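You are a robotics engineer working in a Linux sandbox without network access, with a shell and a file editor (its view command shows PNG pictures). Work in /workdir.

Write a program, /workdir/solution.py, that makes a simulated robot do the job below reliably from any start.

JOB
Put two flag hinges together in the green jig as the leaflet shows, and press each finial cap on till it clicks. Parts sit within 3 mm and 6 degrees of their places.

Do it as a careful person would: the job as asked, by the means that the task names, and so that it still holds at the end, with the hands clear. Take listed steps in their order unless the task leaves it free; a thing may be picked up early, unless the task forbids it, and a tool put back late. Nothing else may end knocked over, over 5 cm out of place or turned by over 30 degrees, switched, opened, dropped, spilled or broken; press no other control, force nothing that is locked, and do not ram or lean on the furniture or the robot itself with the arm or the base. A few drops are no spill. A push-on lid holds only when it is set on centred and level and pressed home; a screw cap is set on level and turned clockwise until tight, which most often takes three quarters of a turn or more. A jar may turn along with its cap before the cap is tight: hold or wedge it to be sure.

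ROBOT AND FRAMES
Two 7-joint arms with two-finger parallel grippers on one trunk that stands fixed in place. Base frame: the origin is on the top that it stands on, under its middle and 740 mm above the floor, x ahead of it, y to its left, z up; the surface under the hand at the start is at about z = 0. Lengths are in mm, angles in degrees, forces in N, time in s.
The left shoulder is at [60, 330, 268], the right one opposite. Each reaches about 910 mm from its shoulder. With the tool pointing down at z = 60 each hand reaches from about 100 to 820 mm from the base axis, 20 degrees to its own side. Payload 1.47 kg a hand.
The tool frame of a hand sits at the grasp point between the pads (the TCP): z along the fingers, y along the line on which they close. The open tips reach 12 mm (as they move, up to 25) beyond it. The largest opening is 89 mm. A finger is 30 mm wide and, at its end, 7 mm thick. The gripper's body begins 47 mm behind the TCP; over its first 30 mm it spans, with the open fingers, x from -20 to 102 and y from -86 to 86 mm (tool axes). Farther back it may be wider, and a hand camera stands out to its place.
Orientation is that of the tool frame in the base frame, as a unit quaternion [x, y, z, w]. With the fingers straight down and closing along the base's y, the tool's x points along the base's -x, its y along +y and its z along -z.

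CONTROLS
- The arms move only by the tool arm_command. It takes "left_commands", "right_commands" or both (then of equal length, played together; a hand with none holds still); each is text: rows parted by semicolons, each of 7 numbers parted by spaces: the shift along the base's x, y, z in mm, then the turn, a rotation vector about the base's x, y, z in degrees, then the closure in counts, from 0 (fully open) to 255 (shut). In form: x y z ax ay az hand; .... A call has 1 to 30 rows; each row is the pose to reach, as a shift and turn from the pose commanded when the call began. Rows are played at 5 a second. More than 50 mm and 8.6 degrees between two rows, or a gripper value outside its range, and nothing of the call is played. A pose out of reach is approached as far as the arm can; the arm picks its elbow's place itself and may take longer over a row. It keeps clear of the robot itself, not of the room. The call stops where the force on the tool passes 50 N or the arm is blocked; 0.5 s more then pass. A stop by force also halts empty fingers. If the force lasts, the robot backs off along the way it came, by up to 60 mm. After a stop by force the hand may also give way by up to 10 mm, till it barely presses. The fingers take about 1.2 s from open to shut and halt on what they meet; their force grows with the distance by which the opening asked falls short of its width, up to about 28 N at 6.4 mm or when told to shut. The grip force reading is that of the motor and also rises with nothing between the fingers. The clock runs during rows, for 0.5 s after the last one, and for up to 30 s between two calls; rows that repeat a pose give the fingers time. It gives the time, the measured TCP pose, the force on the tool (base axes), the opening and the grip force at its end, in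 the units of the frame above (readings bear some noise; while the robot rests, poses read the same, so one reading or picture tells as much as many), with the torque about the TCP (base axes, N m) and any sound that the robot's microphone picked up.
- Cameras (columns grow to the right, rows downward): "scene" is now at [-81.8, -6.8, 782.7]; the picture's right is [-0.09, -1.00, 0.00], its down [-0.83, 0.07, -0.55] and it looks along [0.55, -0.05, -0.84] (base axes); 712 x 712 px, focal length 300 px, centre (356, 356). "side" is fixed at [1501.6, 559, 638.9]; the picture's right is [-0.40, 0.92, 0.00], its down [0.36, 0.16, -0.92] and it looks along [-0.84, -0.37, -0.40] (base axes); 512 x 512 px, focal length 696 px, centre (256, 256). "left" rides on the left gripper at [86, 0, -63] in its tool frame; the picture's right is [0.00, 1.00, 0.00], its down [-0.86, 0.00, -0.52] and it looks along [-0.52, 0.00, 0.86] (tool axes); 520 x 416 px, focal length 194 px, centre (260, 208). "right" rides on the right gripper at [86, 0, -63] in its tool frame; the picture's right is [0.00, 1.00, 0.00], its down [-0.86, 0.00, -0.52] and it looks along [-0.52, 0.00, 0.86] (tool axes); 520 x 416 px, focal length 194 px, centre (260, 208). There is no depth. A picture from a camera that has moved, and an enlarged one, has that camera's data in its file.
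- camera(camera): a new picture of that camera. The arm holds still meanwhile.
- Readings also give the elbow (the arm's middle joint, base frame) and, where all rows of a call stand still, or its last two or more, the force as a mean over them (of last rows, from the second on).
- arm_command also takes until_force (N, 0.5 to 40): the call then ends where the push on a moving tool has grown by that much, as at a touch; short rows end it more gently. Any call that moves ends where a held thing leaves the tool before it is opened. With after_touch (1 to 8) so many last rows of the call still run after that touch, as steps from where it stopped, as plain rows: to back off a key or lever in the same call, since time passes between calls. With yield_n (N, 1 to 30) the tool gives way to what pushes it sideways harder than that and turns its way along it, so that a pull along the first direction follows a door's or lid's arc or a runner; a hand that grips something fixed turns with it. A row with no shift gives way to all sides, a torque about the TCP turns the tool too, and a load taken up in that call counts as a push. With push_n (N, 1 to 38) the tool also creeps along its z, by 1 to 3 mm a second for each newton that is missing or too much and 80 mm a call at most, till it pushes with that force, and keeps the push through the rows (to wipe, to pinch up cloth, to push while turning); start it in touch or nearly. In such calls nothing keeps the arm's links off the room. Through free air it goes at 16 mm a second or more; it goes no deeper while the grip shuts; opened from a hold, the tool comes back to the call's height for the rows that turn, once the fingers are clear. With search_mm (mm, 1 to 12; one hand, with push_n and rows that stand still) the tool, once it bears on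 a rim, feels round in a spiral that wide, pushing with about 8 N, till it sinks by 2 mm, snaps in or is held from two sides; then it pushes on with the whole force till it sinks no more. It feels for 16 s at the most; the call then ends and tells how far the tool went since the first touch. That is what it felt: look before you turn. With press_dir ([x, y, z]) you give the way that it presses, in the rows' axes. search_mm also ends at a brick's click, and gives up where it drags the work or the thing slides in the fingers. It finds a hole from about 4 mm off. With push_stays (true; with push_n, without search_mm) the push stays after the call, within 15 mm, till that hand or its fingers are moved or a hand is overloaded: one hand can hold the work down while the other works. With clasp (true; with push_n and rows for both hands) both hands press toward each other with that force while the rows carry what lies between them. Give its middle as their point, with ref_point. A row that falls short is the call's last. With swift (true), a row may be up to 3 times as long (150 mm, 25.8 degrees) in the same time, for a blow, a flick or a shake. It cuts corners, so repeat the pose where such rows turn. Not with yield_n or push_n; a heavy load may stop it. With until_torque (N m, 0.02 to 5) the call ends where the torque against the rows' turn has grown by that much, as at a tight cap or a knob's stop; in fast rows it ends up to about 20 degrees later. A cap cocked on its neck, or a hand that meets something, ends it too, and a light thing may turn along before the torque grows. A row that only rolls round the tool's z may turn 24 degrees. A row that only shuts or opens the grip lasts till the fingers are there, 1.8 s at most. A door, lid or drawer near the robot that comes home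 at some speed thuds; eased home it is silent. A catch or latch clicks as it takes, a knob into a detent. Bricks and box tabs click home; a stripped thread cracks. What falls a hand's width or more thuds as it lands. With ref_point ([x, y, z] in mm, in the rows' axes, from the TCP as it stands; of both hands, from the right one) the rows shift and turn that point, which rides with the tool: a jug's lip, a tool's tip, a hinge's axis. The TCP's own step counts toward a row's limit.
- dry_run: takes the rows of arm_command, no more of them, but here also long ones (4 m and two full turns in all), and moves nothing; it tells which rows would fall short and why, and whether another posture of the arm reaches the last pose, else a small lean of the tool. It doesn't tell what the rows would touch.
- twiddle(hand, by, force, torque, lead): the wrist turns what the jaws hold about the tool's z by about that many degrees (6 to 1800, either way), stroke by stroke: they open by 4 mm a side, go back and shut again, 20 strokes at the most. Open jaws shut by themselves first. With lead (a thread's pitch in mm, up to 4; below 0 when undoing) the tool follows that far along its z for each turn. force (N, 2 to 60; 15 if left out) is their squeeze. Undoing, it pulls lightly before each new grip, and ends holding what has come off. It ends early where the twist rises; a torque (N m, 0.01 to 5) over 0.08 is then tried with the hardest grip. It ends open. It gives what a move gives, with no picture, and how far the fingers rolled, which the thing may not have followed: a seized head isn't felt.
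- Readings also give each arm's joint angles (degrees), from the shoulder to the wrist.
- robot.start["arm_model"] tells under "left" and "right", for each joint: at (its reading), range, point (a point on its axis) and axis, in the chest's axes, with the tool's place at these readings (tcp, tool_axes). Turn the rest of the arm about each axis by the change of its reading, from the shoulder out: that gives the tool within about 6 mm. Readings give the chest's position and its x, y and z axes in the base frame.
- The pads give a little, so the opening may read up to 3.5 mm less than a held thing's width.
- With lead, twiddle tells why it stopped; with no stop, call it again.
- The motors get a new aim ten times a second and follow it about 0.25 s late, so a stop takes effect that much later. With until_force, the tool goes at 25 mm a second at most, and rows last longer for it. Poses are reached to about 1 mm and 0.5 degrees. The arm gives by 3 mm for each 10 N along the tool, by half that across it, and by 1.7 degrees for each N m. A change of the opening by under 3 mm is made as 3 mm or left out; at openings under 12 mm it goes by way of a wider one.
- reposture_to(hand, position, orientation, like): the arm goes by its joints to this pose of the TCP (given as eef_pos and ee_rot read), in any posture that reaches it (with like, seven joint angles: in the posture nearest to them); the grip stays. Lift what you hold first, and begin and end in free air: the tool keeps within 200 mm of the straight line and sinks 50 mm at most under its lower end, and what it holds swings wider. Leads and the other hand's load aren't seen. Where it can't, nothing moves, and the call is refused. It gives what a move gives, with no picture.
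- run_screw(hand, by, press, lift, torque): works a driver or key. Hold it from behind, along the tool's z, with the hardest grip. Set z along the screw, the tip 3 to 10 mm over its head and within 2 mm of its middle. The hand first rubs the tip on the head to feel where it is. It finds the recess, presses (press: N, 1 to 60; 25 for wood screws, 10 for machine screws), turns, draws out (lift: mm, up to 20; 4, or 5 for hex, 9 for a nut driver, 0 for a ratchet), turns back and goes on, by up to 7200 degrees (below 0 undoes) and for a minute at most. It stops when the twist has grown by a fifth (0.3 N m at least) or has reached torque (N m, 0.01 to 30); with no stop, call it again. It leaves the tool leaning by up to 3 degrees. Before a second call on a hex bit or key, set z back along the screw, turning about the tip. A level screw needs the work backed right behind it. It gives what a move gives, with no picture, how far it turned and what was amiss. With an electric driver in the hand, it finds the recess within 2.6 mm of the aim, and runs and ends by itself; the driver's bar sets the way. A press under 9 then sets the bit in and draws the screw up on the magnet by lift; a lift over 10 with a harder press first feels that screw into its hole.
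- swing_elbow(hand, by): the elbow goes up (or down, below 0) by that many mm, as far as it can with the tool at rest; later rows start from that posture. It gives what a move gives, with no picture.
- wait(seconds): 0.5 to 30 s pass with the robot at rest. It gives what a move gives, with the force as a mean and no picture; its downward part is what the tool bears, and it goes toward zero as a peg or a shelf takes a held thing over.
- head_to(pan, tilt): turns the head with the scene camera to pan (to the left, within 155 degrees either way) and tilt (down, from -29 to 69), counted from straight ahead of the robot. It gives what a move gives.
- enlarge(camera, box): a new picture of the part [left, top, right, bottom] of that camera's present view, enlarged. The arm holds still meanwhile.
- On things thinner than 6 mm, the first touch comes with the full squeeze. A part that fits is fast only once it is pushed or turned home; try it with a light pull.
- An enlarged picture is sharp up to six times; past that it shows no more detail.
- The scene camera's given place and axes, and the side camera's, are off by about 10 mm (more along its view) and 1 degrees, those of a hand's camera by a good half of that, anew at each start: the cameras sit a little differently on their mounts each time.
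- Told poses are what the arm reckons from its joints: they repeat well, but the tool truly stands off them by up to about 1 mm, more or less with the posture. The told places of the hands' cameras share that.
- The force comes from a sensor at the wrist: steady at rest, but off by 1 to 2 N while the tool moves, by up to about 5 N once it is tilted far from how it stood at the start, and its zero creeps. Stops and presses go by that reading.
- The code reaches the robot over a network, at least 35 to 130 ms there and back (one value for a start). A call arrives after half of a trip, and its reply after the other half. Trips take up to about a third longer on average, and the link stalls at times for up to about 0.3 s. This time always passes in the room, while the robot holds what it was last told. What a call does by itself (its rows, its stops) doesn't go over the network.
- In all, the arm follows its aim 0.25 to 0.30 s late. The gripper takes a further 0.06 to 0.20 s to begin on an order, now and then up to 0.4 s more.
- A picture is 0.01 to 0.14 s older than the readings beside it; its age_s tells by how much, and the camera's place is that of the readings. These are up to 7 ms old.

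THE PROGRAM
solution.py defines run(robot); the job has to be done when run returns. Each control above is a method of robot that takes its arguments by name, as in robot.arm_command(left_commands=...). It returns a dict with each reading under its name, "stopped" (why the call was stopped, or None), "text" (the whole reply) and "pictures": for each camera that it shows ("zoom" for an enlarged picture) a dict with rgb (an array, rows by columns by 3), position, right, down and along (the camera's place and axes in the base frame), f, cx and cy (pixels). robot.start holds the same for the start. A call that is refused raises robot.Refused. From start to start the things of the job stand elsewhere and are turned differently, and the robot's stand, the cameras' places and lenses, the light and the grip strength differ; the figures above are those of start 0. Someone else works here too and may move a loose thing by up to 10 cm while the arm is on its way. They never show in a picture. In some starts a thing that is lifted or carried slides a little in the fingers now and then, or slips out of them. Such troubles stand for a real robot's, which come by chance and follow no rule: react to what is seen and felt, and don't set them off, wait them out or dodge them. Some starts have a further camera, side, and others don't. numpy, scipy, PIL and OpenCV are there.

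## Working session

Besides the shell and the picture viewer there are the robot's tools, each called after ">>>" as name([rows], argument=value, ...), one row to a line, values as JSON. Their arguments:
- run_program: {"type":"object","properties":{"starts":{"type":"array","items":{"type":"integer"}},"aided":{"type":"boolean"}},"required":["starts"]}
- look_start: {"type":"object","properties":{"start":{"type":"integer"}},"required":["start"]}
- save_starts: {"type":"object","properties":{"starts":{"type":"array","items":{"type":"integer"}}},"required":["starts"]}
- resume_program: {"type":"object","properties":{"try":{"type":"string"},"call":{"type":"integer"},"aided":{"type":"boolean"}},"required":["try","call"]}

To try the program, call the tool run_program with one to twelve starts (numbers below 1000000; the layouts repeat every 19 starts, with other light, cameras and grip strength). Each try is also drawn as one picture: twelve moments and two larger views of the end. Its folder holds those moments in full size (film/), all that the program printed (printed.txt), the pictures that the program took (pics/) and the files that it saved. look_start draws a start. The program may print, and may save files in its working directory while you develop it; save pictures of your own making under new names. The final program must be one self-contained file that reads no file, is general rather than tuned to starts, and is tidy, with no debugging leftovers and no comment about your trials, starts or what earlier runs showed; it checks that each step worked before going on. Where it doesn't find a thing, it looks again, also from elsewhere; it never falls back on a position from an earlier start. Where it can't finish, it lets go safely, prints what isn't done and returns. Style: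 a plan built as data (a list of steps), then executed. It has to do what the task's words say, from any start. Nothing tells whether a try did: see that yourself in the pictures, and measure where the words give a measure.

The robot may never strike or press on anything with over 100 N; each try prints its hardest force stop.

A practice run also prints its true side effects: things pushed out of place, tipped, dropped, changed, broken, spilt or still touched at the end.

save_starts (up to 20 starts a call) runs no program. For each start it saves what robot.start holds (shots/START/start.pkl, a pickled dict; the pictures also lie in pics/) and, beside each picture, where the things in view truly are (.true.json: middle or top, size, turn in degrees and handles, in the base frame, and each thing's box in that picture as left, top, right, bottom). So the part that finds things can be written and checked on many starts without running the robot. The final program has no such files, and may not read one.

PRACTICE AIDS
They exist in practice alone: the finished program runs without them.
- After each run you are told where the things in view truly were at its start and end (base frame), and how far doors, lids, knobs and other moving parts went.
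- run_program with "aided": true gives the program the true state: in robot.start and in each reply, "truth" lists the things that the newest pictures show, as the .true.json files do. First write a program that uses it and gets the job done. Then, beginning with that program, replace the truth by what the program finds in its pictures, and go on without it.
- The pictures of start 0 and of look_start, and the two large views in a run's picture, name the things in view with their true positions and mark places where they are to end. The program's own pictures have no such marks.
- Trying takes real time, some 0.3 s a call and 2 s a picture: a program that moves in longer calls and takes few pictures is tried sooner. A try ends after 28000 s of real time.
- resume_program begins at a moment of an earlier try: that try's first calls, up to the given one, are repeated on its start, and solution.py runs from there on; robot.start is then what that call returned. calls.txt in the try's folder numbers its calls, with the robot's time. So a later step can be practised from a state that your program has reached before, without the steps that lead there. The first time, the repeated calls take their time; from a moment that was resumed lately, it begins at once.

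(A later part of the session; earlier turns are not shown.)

```bash
cd /workdir && cat dev/lib.py dev/meas1.py dev/meas2.py dev/meas3.py dev/meas4.py dev/kin.py dev/mo.py
```

```text
import glob,json,pickle,sys,os,time
for _f in sorted(glob.glob('/workdir/src/p*.py')): exec(compile(open(_f).read(),_f,'exec'))
np.set_printoptions(precision=2,suppress=True,linewidth=170)
def load(path,mount,parts=()):
    c=json.load(open(path+'.json')); c['rgb']=cv2.imread(path+'.png')[...,::-1]
    return View(c,mount,parts)
def draw(view,things,others=(),k=1,gamma=.8,label=None):
    im=cv2.resize(view.rgb[...,::-1],None,fx=k,fy=k,interpolation=cv2.INTER_CUBIC); im=(255*(im/255.)**gamma).astype(np.uint8)
    for t in things:
        P,px,n,w=view.outline(t,[*things,*others])
        if not len(px): continue
        m,tr=view.misfit(px,n,1.0)
        for p,a,b in zip(px,m,tr):
            q=((p+.5)*k-.5)
            cv2.circle(im,(int(q[0]*16),int(q[1]*16)),14,(0,255,0) if b>.5 and abs(a)<1 else (0,0,255),-1,cv2.LINE_AA,4)
    if label: cv2.putText(im,label,(4,14),0,.5,(0,255,255),1)
    return im
def sheet(ims,cols,out='/workdir/dev/v.png'):
    H=max(i.shape[0] for i in ims);W=max(i.shape[1] for i in ims)
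    ims=[np.pad(i,((0,H-i.shape[0]),(0,W-i.shape[1]),(0,0))) for i in ims]
    while len(ims)%cols: ims.append(ims[0]*0)
    cv2.imwrite(out,np.vstack([np.hstack(ims[i:i+cols]) for i in range(0,len(ims),cols)]))
def six(T): return np.r_[T[:3,3],Rotation.from_matrix(T[:3,:3]).as_rotvec(degrees=True)]
def fitdims(views,thing,build,dims,free,blur=1.0,others=()):
    "one Gauss-Newton step on the named dimensions"
    A=[];B=[];W=[]
    sh=build(**dims); sh2=[build(**{**dims,k:dims[k]+1e-4}) for k in free]
    for v in views:
        eye=carry(inverse(thing.at),v.eye)
        P,T,seen=sh.edges(eye); P=carry(thing.at,P);T=T@thing.at[:3,:3].T
        seen&=v.sees(P,others)
        if not seen.any(): continue
        px=v.project(P[seen]); n=unit(v.project(P[seen]+.1*T[seen])-px)[:,::-1]*[1,-1]
        m,tr=v.misfit(px,n,blur)
        A.append(np.stack([((v.project(carry(thing.at,s.edges(eye)[0][seen]))-px)*n).sum(1)/1e-4 for s in sh2],1));B.append(m);W.append(tr)
    A,B,W=map(np.concatenate,(A,B,W))
    d=np.linalg.solve((A.T*W)@A+np.eye(len(free))*1.,(A.T*W)@B)
    for k,x in zip(free,d): dims[k]+=x
    thing.shape=build(**dims)
    return np.sqrt((W*B*B).sum()/W.sum())
def show(d): print({k:round(float(v),2) for k,v in d.items()})
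exec(open('/workdir/dev/lib.py').read())
def jig(L=140.01,W=32.01,H=17.01,sx=68,sr=9.8,a0=107.01,a1=125.02,aw=11.01,ah=35.01,sl=2.51,ch=3.01,cw=5.01,tl=28.01,tw=11.01,th=83.01,tf=65.01,bx=128,by=22,br=7.01,bz=18.5,fl=9):
    s=Shape(3)
    s.box((-L,-W,0),(L,W,H))
    for at in (np.eye(4),turn(Z,180)):
        for x0,x1 in ((a0,a1),(-a1,-a0)):
            s.block((x0,sl,H),(x1,aw,ah-ch),at).block((x0,cw,H),(x1,aw,ah),at).prism(x0,x1,[(sl,H),(aw,H),(aw,ah),(cw,ah),(sl,ah-ch)],at)
        s.block((-tl,sl,H),(tl,tw,th-ch),at).block((-tl,cw,H),(tl,tw,th),at)
        s.circle(sr,(0,1),(-1,0),at@shift(sx,0,H))
        for y in (-by,by): s.circle(br,(0,1),(1,0),at@shift(bx,y,bz))
    s.block((-tl,-tw,H),(tl,tw,tf)).prism(-tl,tl,[(-tw,H),(tw,H),(tw,th),(cw,th),(sl,th-ch),(sl,tf),(-sl,tf),(-sl,th-ch),(-cw,th),(-tw,th)])
    return s
import inspect
def defaults(f): return {k:v.default for k,v in inspect.signature(f).parameters.items()}
if __name__=='__main__':
    m=Mount(); D='/workdir/runs/005_start0/pics/'
    V=[load(D+'%03d_zoom'%i,m) for i in (29,36,43,49,56,62,69)]
    V2=[load(D+'%03d_zoom'%i,m) for i in (31,38,45,51,58,65,71,76,81)]
    d=defaults(jig); J=Thing('jig',jig(),shift(485,22))
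    em=EdgeMap(V[0],J.middle,220,.5)
    J=max((em.slide(J.placed(shift(485,22)@turn(Z,a)),40) for a in np.arange(-10,10,1)),key=lambda t:t.score); print(six(J.at),J.score)
    fit(V,{J:ON_TOP},mounts={m:(6,6,6,1,1,1)},blurs=(12,12,10,8,8,6,6,5,4,4,3,3,2,2))
    print(six(J.at),six(m.error),agreement(V,J))
    free=[k for k in d if k not in('fl',)]
    for b in (3,3,2,2,2,1.5,1.5,1.5,1,1,1):
        r=fitdims(V,J,jig,d,free,b); fit(V,{J:ON_TOP_NEARLY},mounts={m:(6,6,6,1,1,1)},blurs=(b,b))
    print(r,six(J.at),six(m.error),agreement(V,J));show(d)
    for b in (2,2,1.5,1.5)+(1,)*25:
        r=fitdims(V+V2,J,jig,d,free,b); fit(V+V2,{J:ON_TOP_NEARLY},mounts={m:(6,6,6,1,1,1)},blurs=(b,))
    print(r,six(J.at),six(m.error),agreement(V+V2,J));show(d)
    for v in V:
        K=J.placed(J.at); fit([v],{K:FREE},blurs=(2,1,1,.8)); print(six(inverse(J.at)@K.at),round(agreement([v],K),2))
    pickle.dump((m.error,J.at),open('/workdir/dev/cal0.pkl','wb'))
    sheet([draw(v,[J],k=1.7) for v in (V[1],V[2],V2[2],V2[3])],2)
exec(open('/workdir/dev/meas1.py').read().split("if __name__")[0])
m=Mount(); D='/workdir/runs/005_start0/pics/'
L=lambda ids:[load(D+'%03d_zoom'%i,m) for i in ids]
m.error,at=pickle.load(open('/workdir/dev/cal0.pkl','rb'))
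d=dict(L=140,W=32,H=17,sx=68,sr=9.4,a0=108,a1=126,aw=11,ah=34,sl=2,ch=4,cw=4.2,tl=28,tw=11,th=82,tf=64.5,bx=128,by=22,br=6.4,bz=18.5)
J=Thing('jig',jig(**d),at)
V=L((29,36,43,49,56,62,69))+[load(f[:-5],m) for f in sorted(glob.glob(D+'*_left.json')) if 26<int(f[-13:-10])<130]
def rms(V,t,o=()):
    a=[v.misfit(*v.outline(t,o)[1:3],1.) for v in V if len(v.outline(t,o)[1])];B=np.concatenate([x[0] for x in a]);W=np.concatenate([x[1] for x in a]);return np.sqrt((W*B*B).sum()/W.sum())
f0=[v.f for v in V]
for k in (.994,.997,1.003,1.006,1):
    for v,f in zip(V,f0): v.f=f*k
    fit(V,{J:ON_TOP_NEARLY},mounts={m:(6,6,6,1,1,1)},blurs=(1.5,1.5,1,1,1,1,1,1,1,1)); print(k,rms(V,J),six(J.at),six(m.error))
for b in (1,)*6: fitdims(V,J,jig,d,['H','ah','th','bz','aw','tw'],b); fit(V,{J:ON_TOP_NEARLY},mounts={m:(6,6,6,1,1,1)},blurs=(1,))
show(d);print(six(J.at),six(m.error))
pickle.dump((m.error,J.at),open('/workdir/dev/cal1.pkl','wb'))
def ring(R=11,c=.5,ci=.8,r=5.4,h=4,b=2):
    return Shape(1).tube(R-c,-h,h,r+ci).tube(R,c-h,h-c,r+ci).tube(R,ci-h,h-ci,r).lathe([(r+ci,-h),(R-c,-h),(R,c-h),(R,-b),(R,b),(R,h-c),(R-c,h),(r+ci,h),(r,h-ci),(r,ci-h)],range(10))
def washer(R=11,r=5.7,h=2):
    return Shape(1).tube(R,-h,h,r).lathe([(r,-h),(R,-h),(R,h),(r,h)],range(4))
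def leaf(R=9,c=.3,ci=.8,r=5.4,h=20,t=1.5,l=56,x1=30,x2=44,hz=12,hr=3):
    s=Shape(1).tube(R,-h,h,r+ci).tube(R,ci-h,h-ci,r).lathe([(r+ci,-h),(R,-h),(R,h),(r+ci,h),(r,h-ci),(r,ci-h)],range(6)).box((R-.2,-t,-h),(l,t,h))
    for x,z in((x1,0),(x2,hz),(x2,-hz)):
        for sg in(-1,1): s.circle(hr,(0,1),(-1,0),shift(x,sg*t,z)@turn(X,-90*sg))
    return s
def cap(R=9,r=6,g=9,z1=14,z2=16,r2=4.5,z3=20.5,r3=7.4,z4=26,r4=5,z5=28):
    return Shape(1).tube(R,0,z1).tube(r4,z1,z4).tube(r3-.4,z3-.5,z3+.5).lathe([(r,0),(R,0),(R,g),(R,z1),(r2,z2),(r3,z3),(r4,z4),(0,z5),(0,10),(r,10)],[0,1,2,3])
def pin(r=5,rt=3.5,c=1.5,hz=8,R=9):
    return Shape(1).tube(R,0,hz).tube(r,0,111-c).tube(rt,0,111).lathe([(0,0),(R,0),(R,hz),(r,hz),(r,111-c),(rt,111),(0,111)],[2,3,4,5])
ims=[]
for name,b,ids,T,free in [('ring',ring,(87,91),shift(387,-71,4),None),('cap',cap,(97,102,106,111),shift(257,-93,9)@turn(Z,-39)@turn(Y,91)@shift(z=-14),None),
   ('leaf',leaf,(117,121,126),shift(524,-72,20)@turn(Z,121)@shift(-23.5),None),('washer',washer,(152,157),shift(185,143,28),None),('pin',pin,(132,136,142,147),shift(283,168,4),None)]:
    V=L(ids); d={k:v+.003 for k,v in defaults(b).items()}; t=Thing(name,b(**d),T)
    fit(V,{t:(5,5,1,.5,.5,3)},blurs=(12,10,8,6,5,4,3,3,2,2))
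    for v in V:
        v.mount=Mount(); v.mount.error=m.error.copy()
    for bl in (4,3,3,2,2,2,1.5,1.5,1,1,1,1,1):
        fit(V,{t:FIXED},mounts={v.mount:(.2,.2,.003,.01,.01,.01) for v in V},blurs=(bl,)); r=fitdims(V,t,b,d,list(d),bl)
    print(name,round(r,2),six(t.at),t.middle,round(agreement(V,t),2));show(d)
    ims+=[draw(v,[t],k=1.6)[100:600,170:670] for v in V[:3 if name in('cap','leaf') else 2]]
sheet(ims,4)
exec(open('/workdir/dev/meas1.py').read().split("if __name__")[0])
m=Mount(); D='/workdir/runs/005_start0/pics/'
m.error,at=pickle.load(open('/workdir/dev/cal1.pkl','rb'))
CAM=frame((86,0,-63),(-.5165,0,.8563),Y)
def tipz(gap): return -29.9+np.sqrt(55**2-(gap/2-9)**2)
def hand(gap=40,px=15,pz=-1,fx=16,fy=7,cz=-1.8,bx=8,by=14,bz=-6.6,rz=-40,qz=-38.5,rz2=-40,ez=-46.3,ex=19):
    s=Shape(.7)
    for sg in (-1,1):
        at=pose((0,sg*gap/2,tipz(gap)),np.diag([1,sg,1.]))
        s.block((-15,0,-37),(15,2,-3),at).block((-16,2,-39),(15.3,6.7,-3),at)
        s.line((-px,0,-35),(-px,0,-5),-Y,-Y,at).line((-11,0,pz),(11,0,pz),-Y,-Y,at)
        s.line((15.6,2.5,cz),(15.6,5.5,cz),X,X,at).line((fx,fy,-30),(fx,fy,-4),X,X,at)
        s.line((bx,by,-30),(bx,by,-11),X,X,at).line((7.5,8,bz),(7.5,12.3,bz),X,X,at)
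        s.line((-16,2.5,rz),(-16,4,rz),-Z,-Z,at).line((16,2.5,rz2),(16,5.5,rz2),-Z,-Z,at)
    s.line((ex,-20,ez),(ex,20,ez),X,X)
    return s
if __name__=='__main__':
    A=[]
    for s in range(39):
        st=pickle.load(open(f'/workdir/shots/{s}/start.pkl','rb'))
        for h in('left','right'):
            p=st['pictures'][h];T=inverse(pose(st[h+'_eef_pos'],Rotation.from_quat(st[h+'_ee_rot']).as_matrix()))@frame(p['position'],p['along'],p['right']);A.append(np.r_[T[:3,3],T[:3,2]*1000])
    print(np.mean(A,0),np.std(A,0)); a=np.mean(A,0); CAM=frame(a[:3],a[3:],Y)
    S=[(load(D+'%03d_zoom'%i,m),g) for i,g in((7,88.8),(8,88.8),(9,88.8),(13,44),(15,44),(16,44),(20,22.8),(21,22.8),(22,22.8))]
    for v,g in S: v.told=CAM
    d=defaults(hand); d.pop('gap')
    def step(free,blur,cam):
        A=[];B=[];W=[]
        for v,g in S:
            t=Thing('h',hand(g,**d),np.eye(4));P,T,seen=t.shape.edges(v.eye);seen&=v.sees(P);px=v.project(P[seen]);n=unit(v.project(P[seen]+.1*T[seen])-px)[:,::-1]*[1,-1]
            mm,tr=v.misfit(px,n,blur)
            c=[((v.project(hand(g,**{**d,k:d[k]+1e-4}).edges(v.eye)[0][seen])-px)*n).sum(1)/1e-4 for k in free]
            e0=m.error
            for j in range(6):
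                m.error=e0@nudge(np.eye(6)[j]*1e-4*(1 if j<3 else .01),np.zeros(3)); c.append(((v.project(P[seen])-px)*n).sum(1)/1e-4*cam[j]);m.error=e0
            A.append(np.stack(c,1));B.append(mm);W.append(tr)
        A,B,W=map(np.concatenate,(A,B,W)); H=(A.T*W)@A+np.eye(A.shape[1]);x=np.linalg.solve(H,(A.T*W)@B)
        for k,y in zip(free,x): d[k]+=y
        m.error=m.error@nudge(x[-6:]*[1,1,1,.01,.01,.01],np.zeros(3)); return np.sqrt((W*B*B).sum()/W.sum()),W.mean()
    print(six(m.error))
    for b in(4,3,3,2,2,2,1.5,1.5,1,1,1): r=step(list(d)[:-1],b,[0]*6)
    print(r);show(d)
    d.update(px=15,pz=-1,fx=16,fy=7,bx=8,rz=-40,rz2=-40)
    for b in(4,3,3,2,2,2,1.5,1.5,1,1,1,1,1): r=step(['cz','bz','ez','by'],b,[1]*6)
    print(r,six(m.error));show(d)
    for b in(1,)*8: r=step(['cz','bz','ez','by','pz','fy','rz2'],b,[1]*6)
    print(r,six(m.error));show(d)
    sheet([draw(v,[Thing('h',hand(g,**d),np.eye(4))],k=1.8,gamma=.6) for v,g in (S[0],S[5])],2)
exec(open('/workdir/dev/meas1.py').read().split("if __name__")[0])
m=Mount(); D='/workdir/runs/005_start0/pics/'
m.error,at=pickle.load(open('/workdir/dev/cal1.pkl','rb'))
def tri(obs):
    A=np.zeros((3,3));b=np.zeros(3)
    for v,p in obs:
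        r=unit(v.rays(np.array(p)));M=np.eye(3)-np.outer(r,r);A+=M;b+=M@v.eye
    return np.linalg.solve(A,b)
a,b=load(D+'166_zoom',m),load(D+'170_zoom',m);k=520/500
print('bar top front', tri([(a,(206*k,166*k)),(b,(158*k,203*k))]),tri([(a,(303*k,164*k)),(b,(232*k,192*k))]))
print('bar low front', tri([(a,(207*k,138*k)),(b,(158*k,176*k))]),tri([(a,(303*k,137*k)),(b,(233*k,160*k))]))
print('pole',tri([(a,(256*k,229*k)),(b,(257*k,235*k))]),'rear',tri([(a,(255*k,282*k)),(b,(308*k,277*k))]))
def base(R=48,H=50): return Shape(3).tube(R,0,H).lathe([(0,0),(R,0),(R,H),(0,H)],[1,2])
d=defaults(base);t=Thing('m',base(),np.eye(4))
for bl in(8,6,4,3,2,2,1,1): fitdims([a,b],t,base,d,list(d),bl);fit([a,b],{t:(5,5,.1,1e-3,1e-3,1e-3)},blurs=(bl,))
show(d);print(six(t.at))
ims=[draw(a,[t]),draw(b,[t])]
ms=Mount();s=load(D+'188_zoom',ms);k=712/500
for n,p,z in(('BL',(125,228),1),('BR',(212,469),1),('TL',(269,41),265),('TR',(427,297),265),('foot rear',(362,444),0),('foot front',(222,466),0)):
    print(n,carry(inverse(shift(587,-265)@turn(Z,-169)),s.on_level(np.array(p)*k,z)))
def leaflet(w=210,h=297,y0=-96.5,a=63,t=3):
    return Shape(6).box((-w,-t,0),(w,0,h),shift(0,y0+t*.89,0)@turn(X,a-90))
V=[load(f[:-5],m) for f in sorted(glob.glob(D+'*_left.json')) if 26<int(f[-13:-10])<130][::2]
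d=defaults(leaflet);t=Thing('m',leaflet(),shift(587,-265)@turn(Z,-169))
ims+=[draw(V[1],[t]),draw(s,[t],k=.73)]
f=sorted(glob.glob(D+'*_scene.json'));s=load(f[1][:-5],ms)
def flange(R=63,H=8): return Shape(3).tube(R,0,H).tube(46,0,270).lathe([(0,0),(R,0),(R,H),(0,H)],[1,2])
ims+=[draw(s,[Thing('f',flange(),shift(60,y)) for y in(330,-330)]+[Thing('m',base(),np.eye(4))],k=2)[600:1120,x:x+520] for x in(250,650)]
sheet(ims,3)
A=[]
for i in range(39):
    st=pickle.load(open(f'/workdir/shots/{i}/start.pkl','rb'));A.append(np.r_[st['head pan, tilt'],st['pictures']['scene']['position']])
A=np.array(A);p,tl=np.radians(A[:,:2].T)
M=np.stack([np.ones(39),np.cos(p),np.cos(p)*np.cos(tl)],1);x=np.linalg.lstsq(M,A[:,2],rcond=None);print(x[:2])
import numpy as np
from scipy.spatial.transform import Rotation as Rot
def skew(a):
    return np.array([[0,-a[2],a[1]],[a[2],0,-a[0]],[-a[1],a[0],0.]])
class Chain:
    def __init__(s,start,h):
        m=start['arm_model'][h]; o=np.array(start['chest position']); A=np.array(start['chest axes'])
        s.at=np.array(m['at']); s.lo,s.hi=np.array(m['range']).T
        s.pt=np.array(m['point'])@A+o; s.ax=np.array(m['axis'])@A; s.ax/=np.linalg.norm(s.ax,axis=1)[:,None]
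        s.tcp=np.array(m['tcp'])@A+o; s.R=(np.array(m['tool_axes'])@A).T
        s.K=[skew(a) for a in s.ax]
    def fk(s,q):
        q=np.atleast_2d(q); n=len(q); t=np.radians(q-s.at)
        R=np.tile(np.eye(3),(n,1,1)); p=np.zeros((n,3)); P=[];Ax=[]
        for j in range(7):
            P.append(R@s.pt[j]+p); Ax.append(R@s.ax[j])
            K=s.K[j]; Rj=np.eye(3)+np.sin(t[:,j])[:,None,None]*K+(1-np.cos(t[:,j]))[:,None,None]*(K@K)
            R=R@Rj; p=P[-1]-R@s.pt[j]
        return R@s.tcp+p,R@s.R,np.stack(P,1),np.stack(Ax,1)
    def ik(s,p,R,q0,it=60):
        q=np.array(np.atleast_2d(q0),float)
        for i in range(it):
            x,X,P,Ax=s.fk(q)
            e=np.hstack([(p-x)/300,Rot.from_matrix(R@X.transpose(0,2,1)).as_rotvec()])
            J=np.concatenate([np.cross(Ax,x[:,None]-P)/300,Ax],2).transpose(0,2,1)
            J[:,:,2]*=0.1
            dq=(J.transpose(0,2,1)@np.linalg.solve(J@J.transpose(0,2,1)+1e-3*np.eye(6),e[...,None]))[...,0]
            dq[:,2]*=0.1
            dq=np.degrees(dq); dq*=np.minimum(1,20/np.abs(dq).max(1).clip(1e-9))[:,None]
            q=q+dq; q[:,6]=(q[:,6]+180)%360-180; q[:,:6]=np.clip(q[:,:6],s.lo[:6],s.hi[:6])
        return q,np.abs(e).max(1)
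    def seed(s,p):
        d=p-s.pt[0]; return np.array([np.degrees(np.arctan2(d[1],d[0]))*s.ax[0,2],0,0,110,0,70,0])
#!/usr/bin/env python3
# usage: mo.py out cols size files...
import cv2,numpy as np,sys,os
out,cols,size=sys.argv[1],int(sys.argv[2]),int(sys.argv[3]);ims=[]
for f in sys.argv[4:]:
    im=cv2.imread(f);k=size/max(im.shape[:2]);im=cv2.resize(im,None,fx=k,fy=k,interpolation=cv2.INTER_AREA if k<1 else cv2.INTER_CUBIC)
    g=float(os.environ.get('G',1)); im=(255*(im/255.)**g).astype(np.uint8)
    cv2.putText(im,os.path.basename(f)[:-4],(4,14),0,.5,(0,255,255),1);ims.append(im)
H=max(i.shape[0] for i in ims);W=max(i.shape[1] for i in ims)
ims=[np.pad(i,((0,H-i.shape[0]),(0,W-i.shape[1]),(0,0))) for i in ims]
while len(ims)%cols: ims.append(ims[0]*0)
cv2.imwrite(out,np.vstack([np.hstack(ims[i:i+cols]) for i in range(0,len(ims),cols)]))
```

```bash
cd /workdir && cat solution.py; ls runs/006_start19 runs/006_start19/pics | head -60; cat runs/006_start19/out.txt | head -20
```

```text
import numpy as np
from scipy.spatial.transform import Rotation as Rot
def skew(a):
    return np.array([[0,-a[2],a[1]],[a[2],0,-a[0]],[-a[1],a[0],0.]])
class Chain:
    def __init__(s,start,h):
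        m=start['arm_model'][h]; o=np.array(start['chest position']); A=np.array(start['chest axes'])
        s.at=np.array(m['at']); s.lo,s.hi=np.array(m['range']).T
        s.pt=np.array(m['point'])@A+o; s.ax=np.array(m['axis'])@A; s.ax/=np.linalg.norm(s.ax,axis=1)[:,None]
        s.tcp=np.array(m['tcp'])@A+o; s.R=(np.array(m['tool_axes'])@A).T
        s.K=[skew(a) for a in s.ax]
    def fk(s,q):
        q=np.atleast_2d(q); n=len(q); t=np.radians(q-s.at)
        R=np.tile(np.eye(3),(n,1,1)); p=np.zeros((n,3)); P=[];Ax=[]
        for j in range(7):
            P.append(R@s.pt[j]+p); Ax.append(R@s.ax[j])
            K=s.K[j]; Rj=np.eye(3)+np.sin(t[:,j])[:,None,None]*K+(1-np.cos(t[:,j]))[:,None,None]*(K@K)
            R=R@Rj; p=P[-1]-R@s.pt[j]
        return R@s.tcp+p,R@s.R,np.stack(P,1),np.stack(Ax,1)
    def ik(s,p,R,q0,it=60):
        q=np.array(np.atleast_2d(q0),float)
        for i in range(it):
            x,X,P,Ax=s.fk(q)
            e=np.hstack([(p-x)/300,Rot.from_matrix(R@X.transpose(0,2,1)).as_rotvec()])
            J=np.concatenate([np.cross(Ax,x[:,None]-P)/300,Ax],2).transpose(0,2,1)
            J[:,:,2]*=0.1
            dq=(J.transpose(0,2,1)@np.linalg.solve(J@J.transpose(0,2,1)+1e-3*np.eye(6),e[...,None]))[...,0]
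            dq[:,2]*=0.1
            dq=np.degrees(dq); dq*=np.minimum(1,20/np.abs(dq).max(1).clip(1e-9))[:,None]
            q=q+dq; q[:,6]=(q[:,6]+180)%360-180; q[:,:6]=np.clip(q[:,:6],s.lo[:6],s.hi[:6])
        return q,np.abs(e).max(1)
    def seed(s,p):
        d=p-s.pt[0]; return np.array([np.degrees(np.arctan2(d[1],d[0]))*s.ax[0,2],0,0,110,0,70,0])
import numpy as np, json, pickle, time, os
from scipy.spatial.transform import Rotation as Rot
def down(yaw, tilt=0):
    # tool z down, tool x at heading yaw; tilt>0: z leans toward tool x
    return Rot.from_euler('z',yaw+180,degrees=True)*Rot.from_quat([0,1,0,0])*Rot.from_euler('y',tilt,degrees=True)
class B:
    def __init__(s,robot):
        s.r=robot; s.last=robot.start; s.grip={'left':0,'right':0}; s.log=[]
    def pose(s,h): return np.array(s.last[h+'_eef_pos']),Rot.from_quat(s.last[h+'_ee_rot'])
    def move(s,h,p=None,R=None,g=None,step=40,astep=8,show=False,**kw):
        if g is not None: s.grip[h]=g
        while True:
            p0,R0=s.pose(h)
            d=np.zeros(3) if p is None else np.array(p,float)-p0
            w=np.zeros(3) if R is None else (R*R0.inv()).as_rotvec(degrees=True)
            n=int(max(1,np.ceil(np.linalg.norm(d)/step),np.ceil(np.linalg.norm(w)/astep)))
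            rows=';'.join(' '.join('%.2f'%v for v in [*(d*i/n),*(w*i/n)])+' %d'%s.grip[h] for i in range(1,min(n,30)+1))
            t=time.time()
            s.last=s.r.arm_command(**{h+'_commands':rows},**kw)
            s.log.append({k:v for k,v in s.last.items() if k!='pictures'})
            if show: print(s.last['text'],list(s.last),list(s.last.get('pictures',{})))
            print(h,'->',None if p is None else np.round(p,1),s.last[h+'_eef_pos'],'F',s.last[h+'_contact_force'],'gap',s.last[h+'_finger_gap'],s.last[h+'_gripper_force'],s.last[h+'_joint angles'],s.last['stopped'],'t',s.last['time_s'],'wall %.2f'%(time.time()-t))
            if n<=30 or s.last['stopped']: return s.last
    def zoom(s,cam,P,half):
        c=s.r.camera(camera=cam)['pictures'][cam]
        v=np.array(P,float)-c['position']; z=v@c['along']
        u=c['cx']+c['f']*(v@c['right'])/z; w=c['cy']+c['f']*(v@c['down'])/z
        H,W=c['rgb'].shape[:2]
        u=np.clip(u,half,W-half);w=np.clip(w,half,H-half)
        t=time.time()
        r=s.r.enlarge(camera=cam,box=[int(u-half),int(w-half),int(u+half),int(w+half)])

        return r['pictures']['zoom']
    def go(s,h,p,R,q3=0):
        c=Chain(s.r.start,h); q0=c.seed(np.array(p,float)); q0[2]=q3; q0[0]-=q3
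        q,e=c.ik(np.array(p,float),R.as_matrix(),q0); q=q[0]
        t=time.time(); t0=s.last['time_s']; qa=np.array(s.last[h+'_joint angles'])
        try:
            s.last=s.r.reposture_to(hand=h,position=[float(v) for v in p],orientation=[float(v) for v in R.as_quat()],like=[float(v) for v in q])
        except s.r.Refused as ex:
            print('REFUSED',p,np.round(q),ex); return False
        s.log.append({k:v for k,v in s.last.items() if k!='pictures'})
        print('go',h,np.round(p),'err',np.round(s.last[h+'_eef_pos']-np.array(p),1),'q',np.round(q),'dq',np.round(np.abs(s.last[h+'_joint angles']-q).max(),1),'travel',np.round(np.abs(q-qa).max()),s.last['stopped'],'dt %.1f wall %.2f'%(s.last['time_s']-t0,time.time()-t))
        return True
    def view(s,h,P,dist,yaw,tilt,halves):
        R=down(yaw,tilt); p=np.array(P,float)-R.apply(np.array([86,0,-63])+dist*np.array([-.3,0,.954]))
        if s.go(h,p,R):
            s.r.wait(seconds=0.5)
            for hf in halves: s.zoom(h,P,hf)
def run(robot):
    import io,contextlib
    with contextlib.redirect_stdout(open('out.txt','w')):
        b=B(robot)
        for h,sg in(('left',1),('right',-1)):
            p=b.pose(h)[0]; b.move(h,[p[0],p[1],400])
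            a=np.radians(140*sg)
            b.go(h,[60+360*np.cos(a),330*sg+360*np.sin(a),400],down(140*sg))
        r=robot.camera(camera='scene'); c=r['pictures']['scene']
        print(r.keys())
        w=int(round(712*c['f']/1400)); n=int(np.ceil((712-w)/(w*.95)))+1
        for y in np.linspace(0,712-w,n).round().astype(int):
            for x in np.linspace(0,712-w,n).round().astype(int):
                robot.enlarge(camera='scene',box=[int(x),int(y),int(x+w),int(y+w)])
        for h in('left','right'):
            for g in(0,190):
                b.move(h,g=g); b.log.append(robot.wait(seconds=.5))
                for box in ([40,230,260,406],[260,230,480,406]): robot.enlarge(camera=h,box=box)
        pickle.dump((b.log,r.get('truth')),open('log.pkl','wb'))
runs/006_start19:
calls.txt
film
film.png
log.pkl
out.txt
pics
printed.txt
solution.py

runs/006_start19/pics:
000_left.json
000_left.png
000_right.json
000_right.png
000_scene.json
000_scene.png
000_side.json
000_side.png
007_scene.json
007_scene.png
008_zoom.json
008_zoom.png
009_zoom.json
009_zoom.png
010_zoom.json
010_zoom.png
011_zoom.json
011_zoom.png
012_zoom.json
012_zoom.png
013_zoom.json
013_zoom.png
014_zoom.json
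014_zoom.png
015_zoom.json
015_zoom.png
016_zoom.json
016_zoom.png
017_zoom.json
017_zoom.png
018_zoom.json
018_zoom.png
019_zoom.json
019_zoom.png
020_zoom.json
020_zoom.png
021_zoom.json
021_zoom.png
022_zoom.json
022_zoom.png
023_zoom.json
023_zoom.png
024_zoom.json
024_zoom.png
025_zoom.json
025_zoom.png
026_zoom.json
026_zoom.png
027_zoom.json
left -> [397.1 237.9 400. ] [396.9, 238.2, 400.1] F [0.0, -0.1, 0.0] gap 88.7 0.0 [83.1, -38.5, -43.0, 109.7, -25.6, 99.4, -137.5] None t 1.3 wall 0.91
go left [-216.  561.  400.] err [-0.   0.1  0.1] q [-140.  -21.   -0.  110.    0.   91.   -0.] dq 5.0 travel 223.0 None dt 5.1 wall 3.37
right -> [ 375.9 -110.7  400. ] [375.6, -110.5, 399.9] F [-0.2, 0.2, 0.1] gap 88.7 0.0 [55.8, -17.4, -16.8, 105.6, -5.0, 91.1, -140.4] None t 7.5 wall 1.22
go right [-216. -561.  400.] err [-0.5  0.1  0.1] q [-140.  -21.    0.  110.   -0.   92.   -0.] dq 5.3 travel 196.0 None dt 4.7 wall 3.14
dict_keys(['stopped', 'text', 'taken', 'truth', 'pictures'])
left -> None [-215.6, 561.6, 400.0] F [0.2, 0.2, -0.1] gap 88.7 0.1 [-134.9, -21.1, -3.8, 109.5, -1.4, 91.6, 1.3] None t 18.9 wall 0.65
left -> None [-215.6, 561.7, 399.9] F [0.3, 0.2, 0.1] gap 22.3 0.1 [-134.9, -21.1, -3.8, 109.5, -1.4, 91.6, 1.3] None t 22.1 wall 1.24
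right -> None [-215.9, -561.5, 400.1] F [0.4, 0.1, 0.2] gap 88.7 0.0 [-134.6, -21.0, -4.1, 109.4, -1.4, 91.7, 1.5] None t 24.5 wall 0.59
right -> None [-215.9, -561.5, 400.0] F [0.4, 0.2, 0.4] gap 22.3 0.1 [-134.6, -21.0, -4.1, 109.4, -1.4, 91.7, 1.5] None t 27.8 wall 1.09
```

>>> run_program(starts=[29,30,31,32,33,34,35,36,37], aided=true)

```text
start 29: the program ran to its end; ended at 23 s after 46 calls; force stops 0; side effects: none; picture: runs/007_start29/film.png
truly, at the start (base frame, mm): headed hinge pin middle [115.0, 89.0, 60.0], turned -69.0 degrees; flag leaf middle [370.0, 556.0, 20.0], turned 94.0 degrees; flag leaf middle [280.0, 731.0, 20.0], turned 109.0 degrees; red thrust ring middle [363.0, 201.0, 4.0], turned -30.0 degrees; brass washer middle [151.0, -7.0, 28.0], turned -69.0 degrees; headed hinge pin middle [133.0, 42.0, 60.0], turned -69.0 degrees; flag leaf middle [37.0, 516.0, 20.0], turned -45.0 degrees; flag leaf middle [381.0, 316.0, 20.0], turned -145.0 degrees; red thrust ring middle [230.0, 260.0, 4.0], turned -30.0 degrees; brass washer middle [168.0, -52.0, 28.0], turned -69.0 degrees; black finial cap middle [393.0, -48.0, 9.0], turned -100.0 degrees; black finial cap middle [69.0, 68.0, 9.0], turned -77.0 degrees; flag hinge pair leaflet middle [554.0, 298.0, 133.0], turned -96.0 degrees; wooden pin board middle [173.0, 34.0, 17.0], turned -69.0 degrees; wooden leaf board middle [148.0, 531.0, 13.0], turned -108.0 degrees
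truly, at the end (base frame, mm): headed hinge pin middle [115.0, 89.0, 60.0], turned -69.0 degrees; flag leaf middle [370.0, 556.0, 20.0], turned 94.0 degrees; flag leaf middle [280.0, 731.0, 20.0], turned 109.0 degrees; red thrust ring middle [363.0, 201.0, 4.0], turned -30.0 degrees; brass washer middle [151.0, -7.0, 28.0], turned -69.0 degrees; headed hinge pin middle [133.0, 42.0, 60.0], turned -69.0 degrees; flag leaf middle [37.0, 516.0, 20.0], turned -45.0 degrees; flag leaf middle [381.0, 316.0, 20.0], turned -145.0 degrees; red thrust ring middle [230.0, 260.0, 4.0], turned -30.0 degrees; brass washer middle [168.0, -52.0, 28.0], turned -69.0 degrees; black finial cap middle [393.0, -48.0, 9.0], turned -100.0 degrees; black finial cap middle [69.0, 68.0, 9.0], turned -77.0 degrees

start 30: the program ran to its end; ended at 19 s after 46 calls; force stops 0; side effects: none; picture: runs/007_start30/film.png
truly, at the start (base frame, mm): headed hinge pin middle [458.0, -472.0, 60.0], turned -45.0 degrees; flag leaf middle [166.0, -197.0, 31.0], turned 35.0 degrees; flag leaf middle [61.0, -168.0, 20.0], turned -42.0 degrees; red thrust ring middle [276.0, -373.0, 4.0], turned 107.0 degrees; brass washer middle [530.0, -544.0, 28.0], turned -45.0 degrees; headed hinge pin middle [494.0, -508.0, 60.0], turned -45.0 degrees; flag leaf middle [301.0, -167.0, 6.0], turned -139.0 degrees; flag leaf middle [140.0, 37.0, 20.0], turned -13.0 degrees; red thrust ring middle [584.0, -385.0, 4.0], turned -154.0 degrees; brass washer middle [564.0, -578.0, 28.0], turned -45.0 degrees; black finial cap middle [479.0, -590.0, 9.0], turned -72.0 degrees; black finial cap middle [467.0, -558.0, 9.0], turned -132.0 degrees; flag hinge pair leaflet middle [566.0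, -170.0, 133.0], turned -46.0 degrees; wooden pin board middle [534.0, -499.0, 17.0], turned -45.0 degrees; wooden leaf board middle [184.0, -84.0, 13.0], turned -57.0 degrees
truly, at the end (base frame, mm): headed hinge pin middle [458.0, -472.0, 60.0], turned -45.0 degrees; flag leaf middle [166.0, -197.0, 31.0], turned 35.0 degrees; flag leaf middle [61.0, -168.0, 20.0], turned -42.0 degrees; red thrust ring middle [276.0, -373.0, 4.0], turned 107.0 degrees; brass washer middle [530.0, -544.0, 28.0], turned -45.0 degrees; headed hinge pin middle [494.0, -508.0, 60.0], turned -45.0 degrees; flag leaf middle [301.0, -167.0, 6.0], turned -139.0 degrees; flag leaf middle [140.0, 37.0, 20.0], turned -13.0 degrees; red thrust ring middle [584.0, -385.0, 4.0], turned -154.0 degrees; brass washer middle [564.0, -578.0, 28.0], turned -45.0 degrees; black finial cap middle [479.0, -590.0, 9.0], turned -72.0 degrees; black finial cap middle [467.0, -558.0, 9.0], turned -132.0 degrees; flag hinge pair leaflet middle [566.0, -170.0, 133.0], turned -46.0 degrees; wooden pin board middle [534.0, -499.0, 17.0], turned -45.0 degrees

start 31: the program ran to its end; ended at 25 s after 46 calls; force stops 0; side effects: none; picture: runs/007_start31/film.png
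truly, at the start (base frame, mm): headed hinge pin middle [153.0, 194.0, 60.0], turned -130.0 degrees; flag leaf middle [480.0, 607.0, 20.0], turned -94.0 degrees; flag leaf middle [491.0, 477.0, 32.0], turned -143.0 degrees; red thrust ring middle [282.0, 423.0, 4.0], turned -70.0 degrees; brass washer middle [88.0, 115.0, 28.0], turned -130.0 degrees; headed hinge pin middle [121.0, 155.0, 60.0], turned -130.0 degrees; flag leaf middle [601.0, 612.0, 20.0], turned 114.0 degrees; flag leaf middle [638.0, 432.0, 20.0], turned -143.0 degrees; red thrust ring middle [67.0, 157.0, 11.0], turned -5.0 degrees; brass washer middle [57.0, 78.0, 28.0], turned -130.0 degrees; black finial cap middle [417.0, 207.0, 9.0], turned 166.0 degrees; black finial cap middle [181.0, -48.0, 9.0], turned -20.0 degrees; wooden leaf board middle [515.0, 504.0, 13.0], turned -129.0 degrees; flag hinge pair leaflet middle [567.0, 145.0, 133.0], turned -129.0 degrees; wooden pin board middle [134.0, 116.0, 17.0], turned -130.0 degrees
truly, at the end (base frame, mm): headed hinge pin middle [153.0, 194.0, 60.0], turned -130.0 degrees; flag leaf middle [480.0, 607.0, 20.0], turned -94.0 degrees; flag leaf middle [491.0, 477.0, 32.0], turned -143.0 degrees; red thrust ring middle [282.0, 423.0, 4.0], turned -70.0 degrees; brass washer middle [88.0, 115.0, 28.0], turned -130.0 degrees; headed hinge pin middle [121.0, 155.0, 60.0], turned -130.0 degrees; flag leaf middle [601.0, 612.0, 20.0], turned 114.0 degrees; flag leaf middle [638.0, 432.0, 20.0], turned -143.0 degrees; red thrust ring middle [67.0, 157.0, 11.0], turned -5.0 degrees; brass washer middle [57.0, 78.0, 28.0], turned -130.0 degrees; black finial cap middle [417.0, 207.0, 9.0], turned 166.0 degrees; black finial cap middle [181.0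, -48.0, 9.0], turned -20.0 degrees; guide pillar middle [-453.0, -410.0, 60.0], turned -135.0 degrees

start 32: the program ran to its end; ended at 26 s after 57 calls; force stops 0; side effects: none; picture: runs/007_start32/film.png
truly, at the start (base frame, mm): headed hinge pin middle [103.0, 29.0, 60.0], turned -89.0 degrees; flag leaf middle [350.0, 496.0, 20.0], turned 3.0 degrees; flag leaf middle [309.0, 656.0, 20.0], turned -23.0 degrees; red thrust ring middle [318.0, -64.0, 4.0], turned 167.0 degrees; brass washer middle [105.0, -73.0, 28.0], turned -89.0 degrees; headed hinge pin middle [104.0, -21.0, 60.0], turned -89.0 degrees; flag leaf middle [131.0, 564.0, 32.0], turned -116.0 degrees; flag leaf middle [338.0, 438.0, 20.0], turned -77.0 degrees; red thrust ring middle [223.0, 181.0, 21.0], turned 40.0 degrees; brass washer middle [106.0, -121.0, 28.0], turned -89.0 degrees; black finial cap middle [105.0, 154.0, 9.0], turned 66.0 degrees; black finial cap middle [339.0, -150.0, 9.0], turned 7.0 degrees; flag hinge pair leaflet middle [507.0, 265.0, 133.0], turned -91.0 degrees; wooden leaf board middle [102.0, 515.0, 13.0], turned -106.0 degrees; wooden pin board middle [139.0, -42.0, 17.0], turned -89.0 degrees
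truly, at the end (base frame, mm): headed hinge pin middle [103.0, 29.0, 60.0], turned -89.0 degrees; flag leaf middle [350.0, 496.0, 20.0], turned 3.0 degrees; flag leaf middle [309.0, 656.0, 20.0], turned -23.0 degrees; red thrust ring middle [318.0, -64.0, 4.0], turned 167.0 degrees; brass washer middle [105.0, -73.0, 28.0], turned -89.0 degrees; headed hinge pin middle [104.0, -21.0, 60.0], turned -89.0 degrees; flag leaf middle [131.0, 564.0, 32.0], turned -116.0 degrees; flag leaf middle [338.0, 438.0, 20.0], turned -77.0 degrees; red thrust ring middle [223.0, 181.0, 21.0], turned 40.0 degrees; brass washer middle [106.0, -121.0, 28.0], turned -89.0 degrees; black finial cap middle [105.0, 154.0, 9.0], turned 66.0 degrees; black finial cap middle [339.0, -150.0, 9.0], turned 7.0 degrees

start 33: the program ran to its end; ended at 23 s after 46 calls; force stops 0; side effects: none; picture: runs/007_start33/film.png
truly, at the start (base frame, mm): headed hinge pin middle [107.0, 72.0, 60.0], turned -85.0 degrees; flag leaf middle [203.0, 607.0, 32.0], turned 89.0 degrees; flag leaf middle [377.0, 430.0, 20.0], turned -130.0 degrees; red thrust ring middle [370.0, -50.0, 4.0], turned -150.0 degrees; brass washer middle [115.0, -30.0, 28.0], turned -85.0 degrees; headed hinge pin middle [111.0, 22.0, 60.0], turned -85.0 degrees; flag leaf middle [280.0, 721.0, 6.0], turned 119.0 degrees; flag leaf middle [263.0, 571.0, 32.0], turned -50.0 degrees; red thrust ring middle [205.0, 140.0, 4.0], turned 70.0 degrees; brass washer middle [119.0, -78.0, 28.0], turned -85.0 degrees; black finial cap middle [257.0, 196.0, 26.0], turned 38.0 degrees; black finial cap middle [218.0, 195.0, 9.0], turned 20.0 degrees; flag hinge pair leaflet middle [539.0, 263.0, 133.0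], turned -89.0 degrees; wooden leaf board middle [229.0, 572.0, 13.0], turned -94.0 degrees; wooden pin board middle [147.0, 3.0, 17.0], turned -85.0 degrees
truly, at the end (base frame, mm): headed hinge pin middle [107.0, 72.0, 60.0], turned -85.0 degrees; flag leaf middle [203.0, 607.0, 32.0], turned 89.0 degrees; flag leaf middle [377.0, 430.0, 20.0], turned -130.0 degrees; red thrust ring middle [370.0, -50.0, 4.0], turned -150.0 degrees; brass washer middle [115.0, -30.0, 28.0], turned -85.0 degrees; headed hinge pin middle [111.0, 22.0, 60.0], turned -85.0 degrees; flag leaf middle [280.0, 721.0, 6.0], turned 119.0 degrees; flag leaf middle [263.0, 571.0, 32.0], turned -50.0 degrees; red thrust ring middle [205.0, 140.0, 4.0], turned 70.0 degrees; brass washer middle [119.0, -78.0, 28.0], turned -85.0 degrees; black finial cap middle [257.0, 196.0, 26.0], turned 38.0 degrees; black finial cap middle [218.0, 195.0, 9.0], turned 20.0 degrees

start 34: the program ran to its end; ended at 25 s after 46 calls; force stops 0; side effects: none; picture: runs/007_start34/film.png
truly, at the start (base frame, mm): headed hinge pin middle [214.0, 142.0, 60.0], turned -124.0 degrees; flag leaf middle [724.0, 460.0, 20.0], turned -80.0 degrees; flag leaf middle [337.0, 457.0, 6.0], turned -55.0 degrees; red thrust ring middle [231.0, 59.0, 20.0], turned 58.0 degrees; brass washer middle [157.0, 57.0, 28.0], turned -124.0 degrees; headed hinge pin middle [186.0, 100.0, 60.0], turned -124.0 degrees; flag leaf middle [439.0, 601.0, 26.0], turned 110.0 degrees; flag leaf middle [545.0, 275.0, 20.0], turned 49.0 degrees; red thrust ring middle [201.0, 25.0, 20.0], turned 54.0 degrees; brass washer middle [130.0, 17.0, 28.0], turned -124.0 degrees; black finial cap middle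 [141.0, -80.0, 9.0], turned 9.0 degrees; black finial cap middle [75.0, 141.0, 9.0], turned 162.0 degrees; wooden leaf board middle [458.0, 498.0, 13.0], turned -161.0 degrees; flag hinge pair leaflet middle [591.0, 76.0, 133.0], turned -146.0 degrees; wooden pin board middle [203.0, 62.0, 17.0], turned -124.0 degrees
truly, at the end (base frame, mm): headed hinge pin middle [214.0, 142.0, 60.0], turned -124.0 degrees; flag leaf middle [724.0, 460.0, 20.0], turned -80.0 degrees; flag leaf middle [337.0, 457.0, 6.0], turned -55.0 degrees; red thrust ring middle [231.0, 59.0, 20.0], turned 58.0 degrees; brass washer middle [157.0, 57.0, 28.0], turned -124.0 degrees; headed hinge pin middle [186.0, 100.0, 60.0], turned -124.0 degrees; flag leaf middle [439.0, 601.0, 26.0], turned 110.0 degrees; flag leaf middle [545.0, 275.0, 20.0], turned 49.0 degrees; red thrust ring middle [201.0, 25.0, 20.0], turned 54.0 degrees; brass washer middle [130.0, 17.0, 28.0], turned -124.0 degrees; black finial cap middle [141.0, -80.0, 9.0], turned 9.0 degrees; black finial cap middle [75.0, 141.0, 9.0], turned 162.0 degrees; guide pillar middle [-417.0, -445.0, 60.0], turned -135.0 degrees; guide pillar middle [-453.0, -481.0, 60.0], turned -135.0 degrees

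start 35: the program ran to its end; ended at 24 s after 46 calls; force stops 0; side effects: none; picture: runs/007_start35/film.png
truly, at the start (base frame, mm): headed hinge pin middle [160.0, 204.0, 60.0], turned -130.0 degrees; flag leaf middle [491.0, 630.0, 27.0], turned -35.0 degrees; flag leaf middle [651.0, 501.0, 6.0], turned 43.0 degrees; red thrust ring middle [172.0, -5.0, 4.0], turned 37.0 degrees; brass washer middle [95.0, 125.0, 28.0], turned -130.0 degrees; headed hinge pin middle [128.0, 166.0, 60.0], turned -130.0 degrees; flag leaf middle [478.0, 462.0, 32.0], turned -152.0 degrees; flag leaf middle [467.0, 571.0, 20.0], turned -127.0 degrees; red thrust ring middle [91.0, 231.0, 4.0], turned 101.0 degrees; brass washer middle [65.0, 88.0, 28.0], turned -130.0 degrees; black finial cap middle [256.0, 31.0, 9.0], turned -22.0 degrees; black finial cap middle [287.0, 71.0, 9.0], turned 29.0 degrees; flag hinge pair leaflet middle [526.0, 65.0, 133.0], turned -142.0 degrees; wooden leaf board middle [538.0, 532.0, 13.0], turned -125.0 degrees; wooden pin board middle [141.0, 126.0, 17.0], turned -130.0 degrees
truly, at the end (base frame, mm): headed hinge pin middle [160.0, 204.0, 60.0], turned -130.0 degrees; flag leaf middle [491.0, 630.0, 27.0], turned -35.0 degrees; flag leaf middle [651.0, 501.0, 6.0], turned 43.0 degrees; red thrust ring middle [172.0, -5.0, 4.0], turned 37.0 degrees; brass washer middle [95.0, 125.0, 28.0], turned -130.0 degrees; headed hinge pin middle [128.0, 166.0, 60.0], turned -130.0 degrees; flag leaf middle [478.0, 462.0, 32.0], turned -152.0 degrees; flag leaf middle [467.0, 571.0, 20.0], turned -127.0 degrees; red thrust ring middle [91.0, 231.0, 4.0], turned 101.0 degrees; brass washer middle [65.0, 88.0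, 28.0], turned -130.0 degrees; black finial cap middle [256.0, 31.0, 9.0], turned -22.0 degrees; black finial cap middle [287.0, 71.0, 9.0], turned 29.0 degrees; guide pillar middle [-453.0, -410.0, 60.0], turned -135.0 degrees

start 36: the program ran to its end; ended at 30 s after 57 calls; force stops 0; side effects: none; picture: runs/007_start36/film.png
truly, at the start (base frame, mm): headed hinge pin middle [609.0, 359.0, 60.0], turned 36.0 degrees; flag leaf middle [114.0, 72.0, 20.0], turned 145.0 degrees; flag leaf middle [92.0, -58.0, 20.0], turned 45.0 degrees; red thrust ring middle [788.0, 347.0, 4.0], turned -65.0 degrees; brass washer middle [691.0, 418.0, 28.0], turned 36.0 degrees; headed hinge pin middle [649.0, 388.0, 60.0], turned 36.0 degrees; flag leaf middle [256.0, -140.0, 20.0], turned 22.0 degrees; flag leaf middle [213.0, 108.0, 6.0], turned -129.0 degrees; red thrust ring middle [517.0, 337.0, 4.0], turned -99.0 degrees; brass washer middle [730.0, 447.0, 28.0], turned 36.0 degrees; black finial cap middle [638.0, 263.0, 9.0], turned 23.0 degrees; black finial cap middle [493.0, 482.0, 9.0], turned 83.0 degrees; flag hinge pair leaflet middle [331.0, 472.0, 133.0], turned 52.0 degrees; wooden leaf board middle [251.0, 14.0, 13.0], turned 48.0 degrees; wooden pin board middle [646.0, 429.0, 17.0], turned 36.0 degrees
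truly, at the end (base frame, mm): headed hinge pin middle [609.0, 359.0, 60.0], turned 36.0 degrees; flag leaf middle [114.0, 72.0, 20.0], turned 145.0 degrees; flag leaf middle [92.0, -58.0, 20.0], turned 45.0 degrees; red thrust ring middle [788.0, 347.0, 4.0], turned -65.0 degrees; brass washer middle [691.0, 418.0, 28.0], turned 36.0 degrees; headed hinge pin middle [649.0, 388.0, 60.0], turned 36.0 degrees; flag leaf middle [256.0, -140.0, 20.0], turned 22.0 degrees; flag leaf middle [213.0, 108.0, 6.0], turned -129.0 degrees; red thrust ring middle [517.0, 337.0, 4.0], turned -99.0 degrees; brass washer middle [730.0, 447.0, 28.0], turned 36.0 degrees; black finial cap middle [638.0, 263.0, 9.0], turned 23.0 degrees; black finial cap middle [493.0, 482.0, 9.0], turned 83.0 degrees

start 37: the program ran to its end; ended at 25 s after 46 calls; force stops 0; side effects: none; picture: runs/007_start37/film.png
truly, at the start (base frame, mm): headed hinge pin middle [239.0, 42.0, 60.0], turned -91.0 degrees; flag leaf middle [183.0, 325.0, 20.0], turned 87.0 degrees; flag leaf middle [128.0, 588.0, 20.0], turned 99.0 degrees; red thrust ring middle [323.0, 293.0, 4.0], turned 119.0 degrees; brass washer middle [238.0, -60.0, 28.0], turned -91.0 degrees; headed hinge pin middle [239.0, -8.0, 60.0], turned -91.0 degrees; flag leaf middle [278.0, 662.0, 20.0], turned -19.0 degrees; flag leaf middle [306.0, 421.0, 32.0], turned 92.0 degrees; red thrust ring middle [268.0, -70.0, 20.0], turned 42.0 degrees; brass washer middle [237.0, -108.0, 28.0], turned -91.0 degrees; black finial cap middle [323.0, 214.0, 9.0], turned 162.0 degrees; black finial cap middle [103.0, 93.0, 9.0], turned 90.0 degrees; flag hinge pair leaflet middle [507.0, 201.0, 133.0], turned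 -96.0 degrees; wooden pin board middle [273.0, -30.0, 17.0], turned -91.0 degrees; wooden leaf board middle [272.0, 515.0, 13.0], turned -103.0 degrees
truly, at the end (base frame, mm): headed hinge pin middle [239.0, 42.0, 60.0], turned -91.0 degrees; flag leaf middle [183.0, 325.0, 20.0], turned 87.0 degrees; flag leaf middle [128.0, 588.0, 20.0], turned 99.0 degrees; red thrust ring middle [323.0, 293.0, 4.0], turned 119.0 degrees; brass washer middle [238.0, -60.0, 28.0], turned -91.0 degrees; headed hinge pin middle [239.0, -8.0, 60.0], turned -91.0 degrees; flag leaf middle [278.0, 662.0, 20.0], turned -19.0 degrees; flag leaf middle [306.0, 421.0, 32.0], turned 92.0 degrees; red thrust ring middle [268.0, -70.0, 20.0], turned 42.0 degrees; brass washer middle [237.0, -108.0, 28.0], turned -91.0 degrees; black finial cap middle [323.0, 214.0, 9.0], turned 162.0 degrees; black finial cap middle [103.0, 93.0, 9.0], turned 90.0 degrees
```

```bash
cd /workdir; dev/mo.py dev/v.png 3 660 runs/006_start{19,20,21}/pics/007_scene.png runs/007_start{29,32,37}/pics/007_scene.png; ls runs/007_start29/pics | grep scene
```

```text
000_scene.json
000_scene.png
007_scene.json
007_scene.png[ WARN:0@0.049] global loadsave.cpp:275 findDecoder imread_('runs/006_start20/pics/007_scene.png'): can't open/read file: check file path/integrity
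Traceback (most recent call last):
  File "/workdir/dev/mo.py", line 6, in <module>
    im=cv2.imread(f);k=size/max(im.shape[:2]);im=cv2.resize(im,None,fx=k,fy=k,interpolation=cv2.INTER_AREA if k<1 else cv2.INTER_CUBIC)
                                ^^^^^^^^
AttributeError: 'NoneType' object has no attribute 'shape'
```

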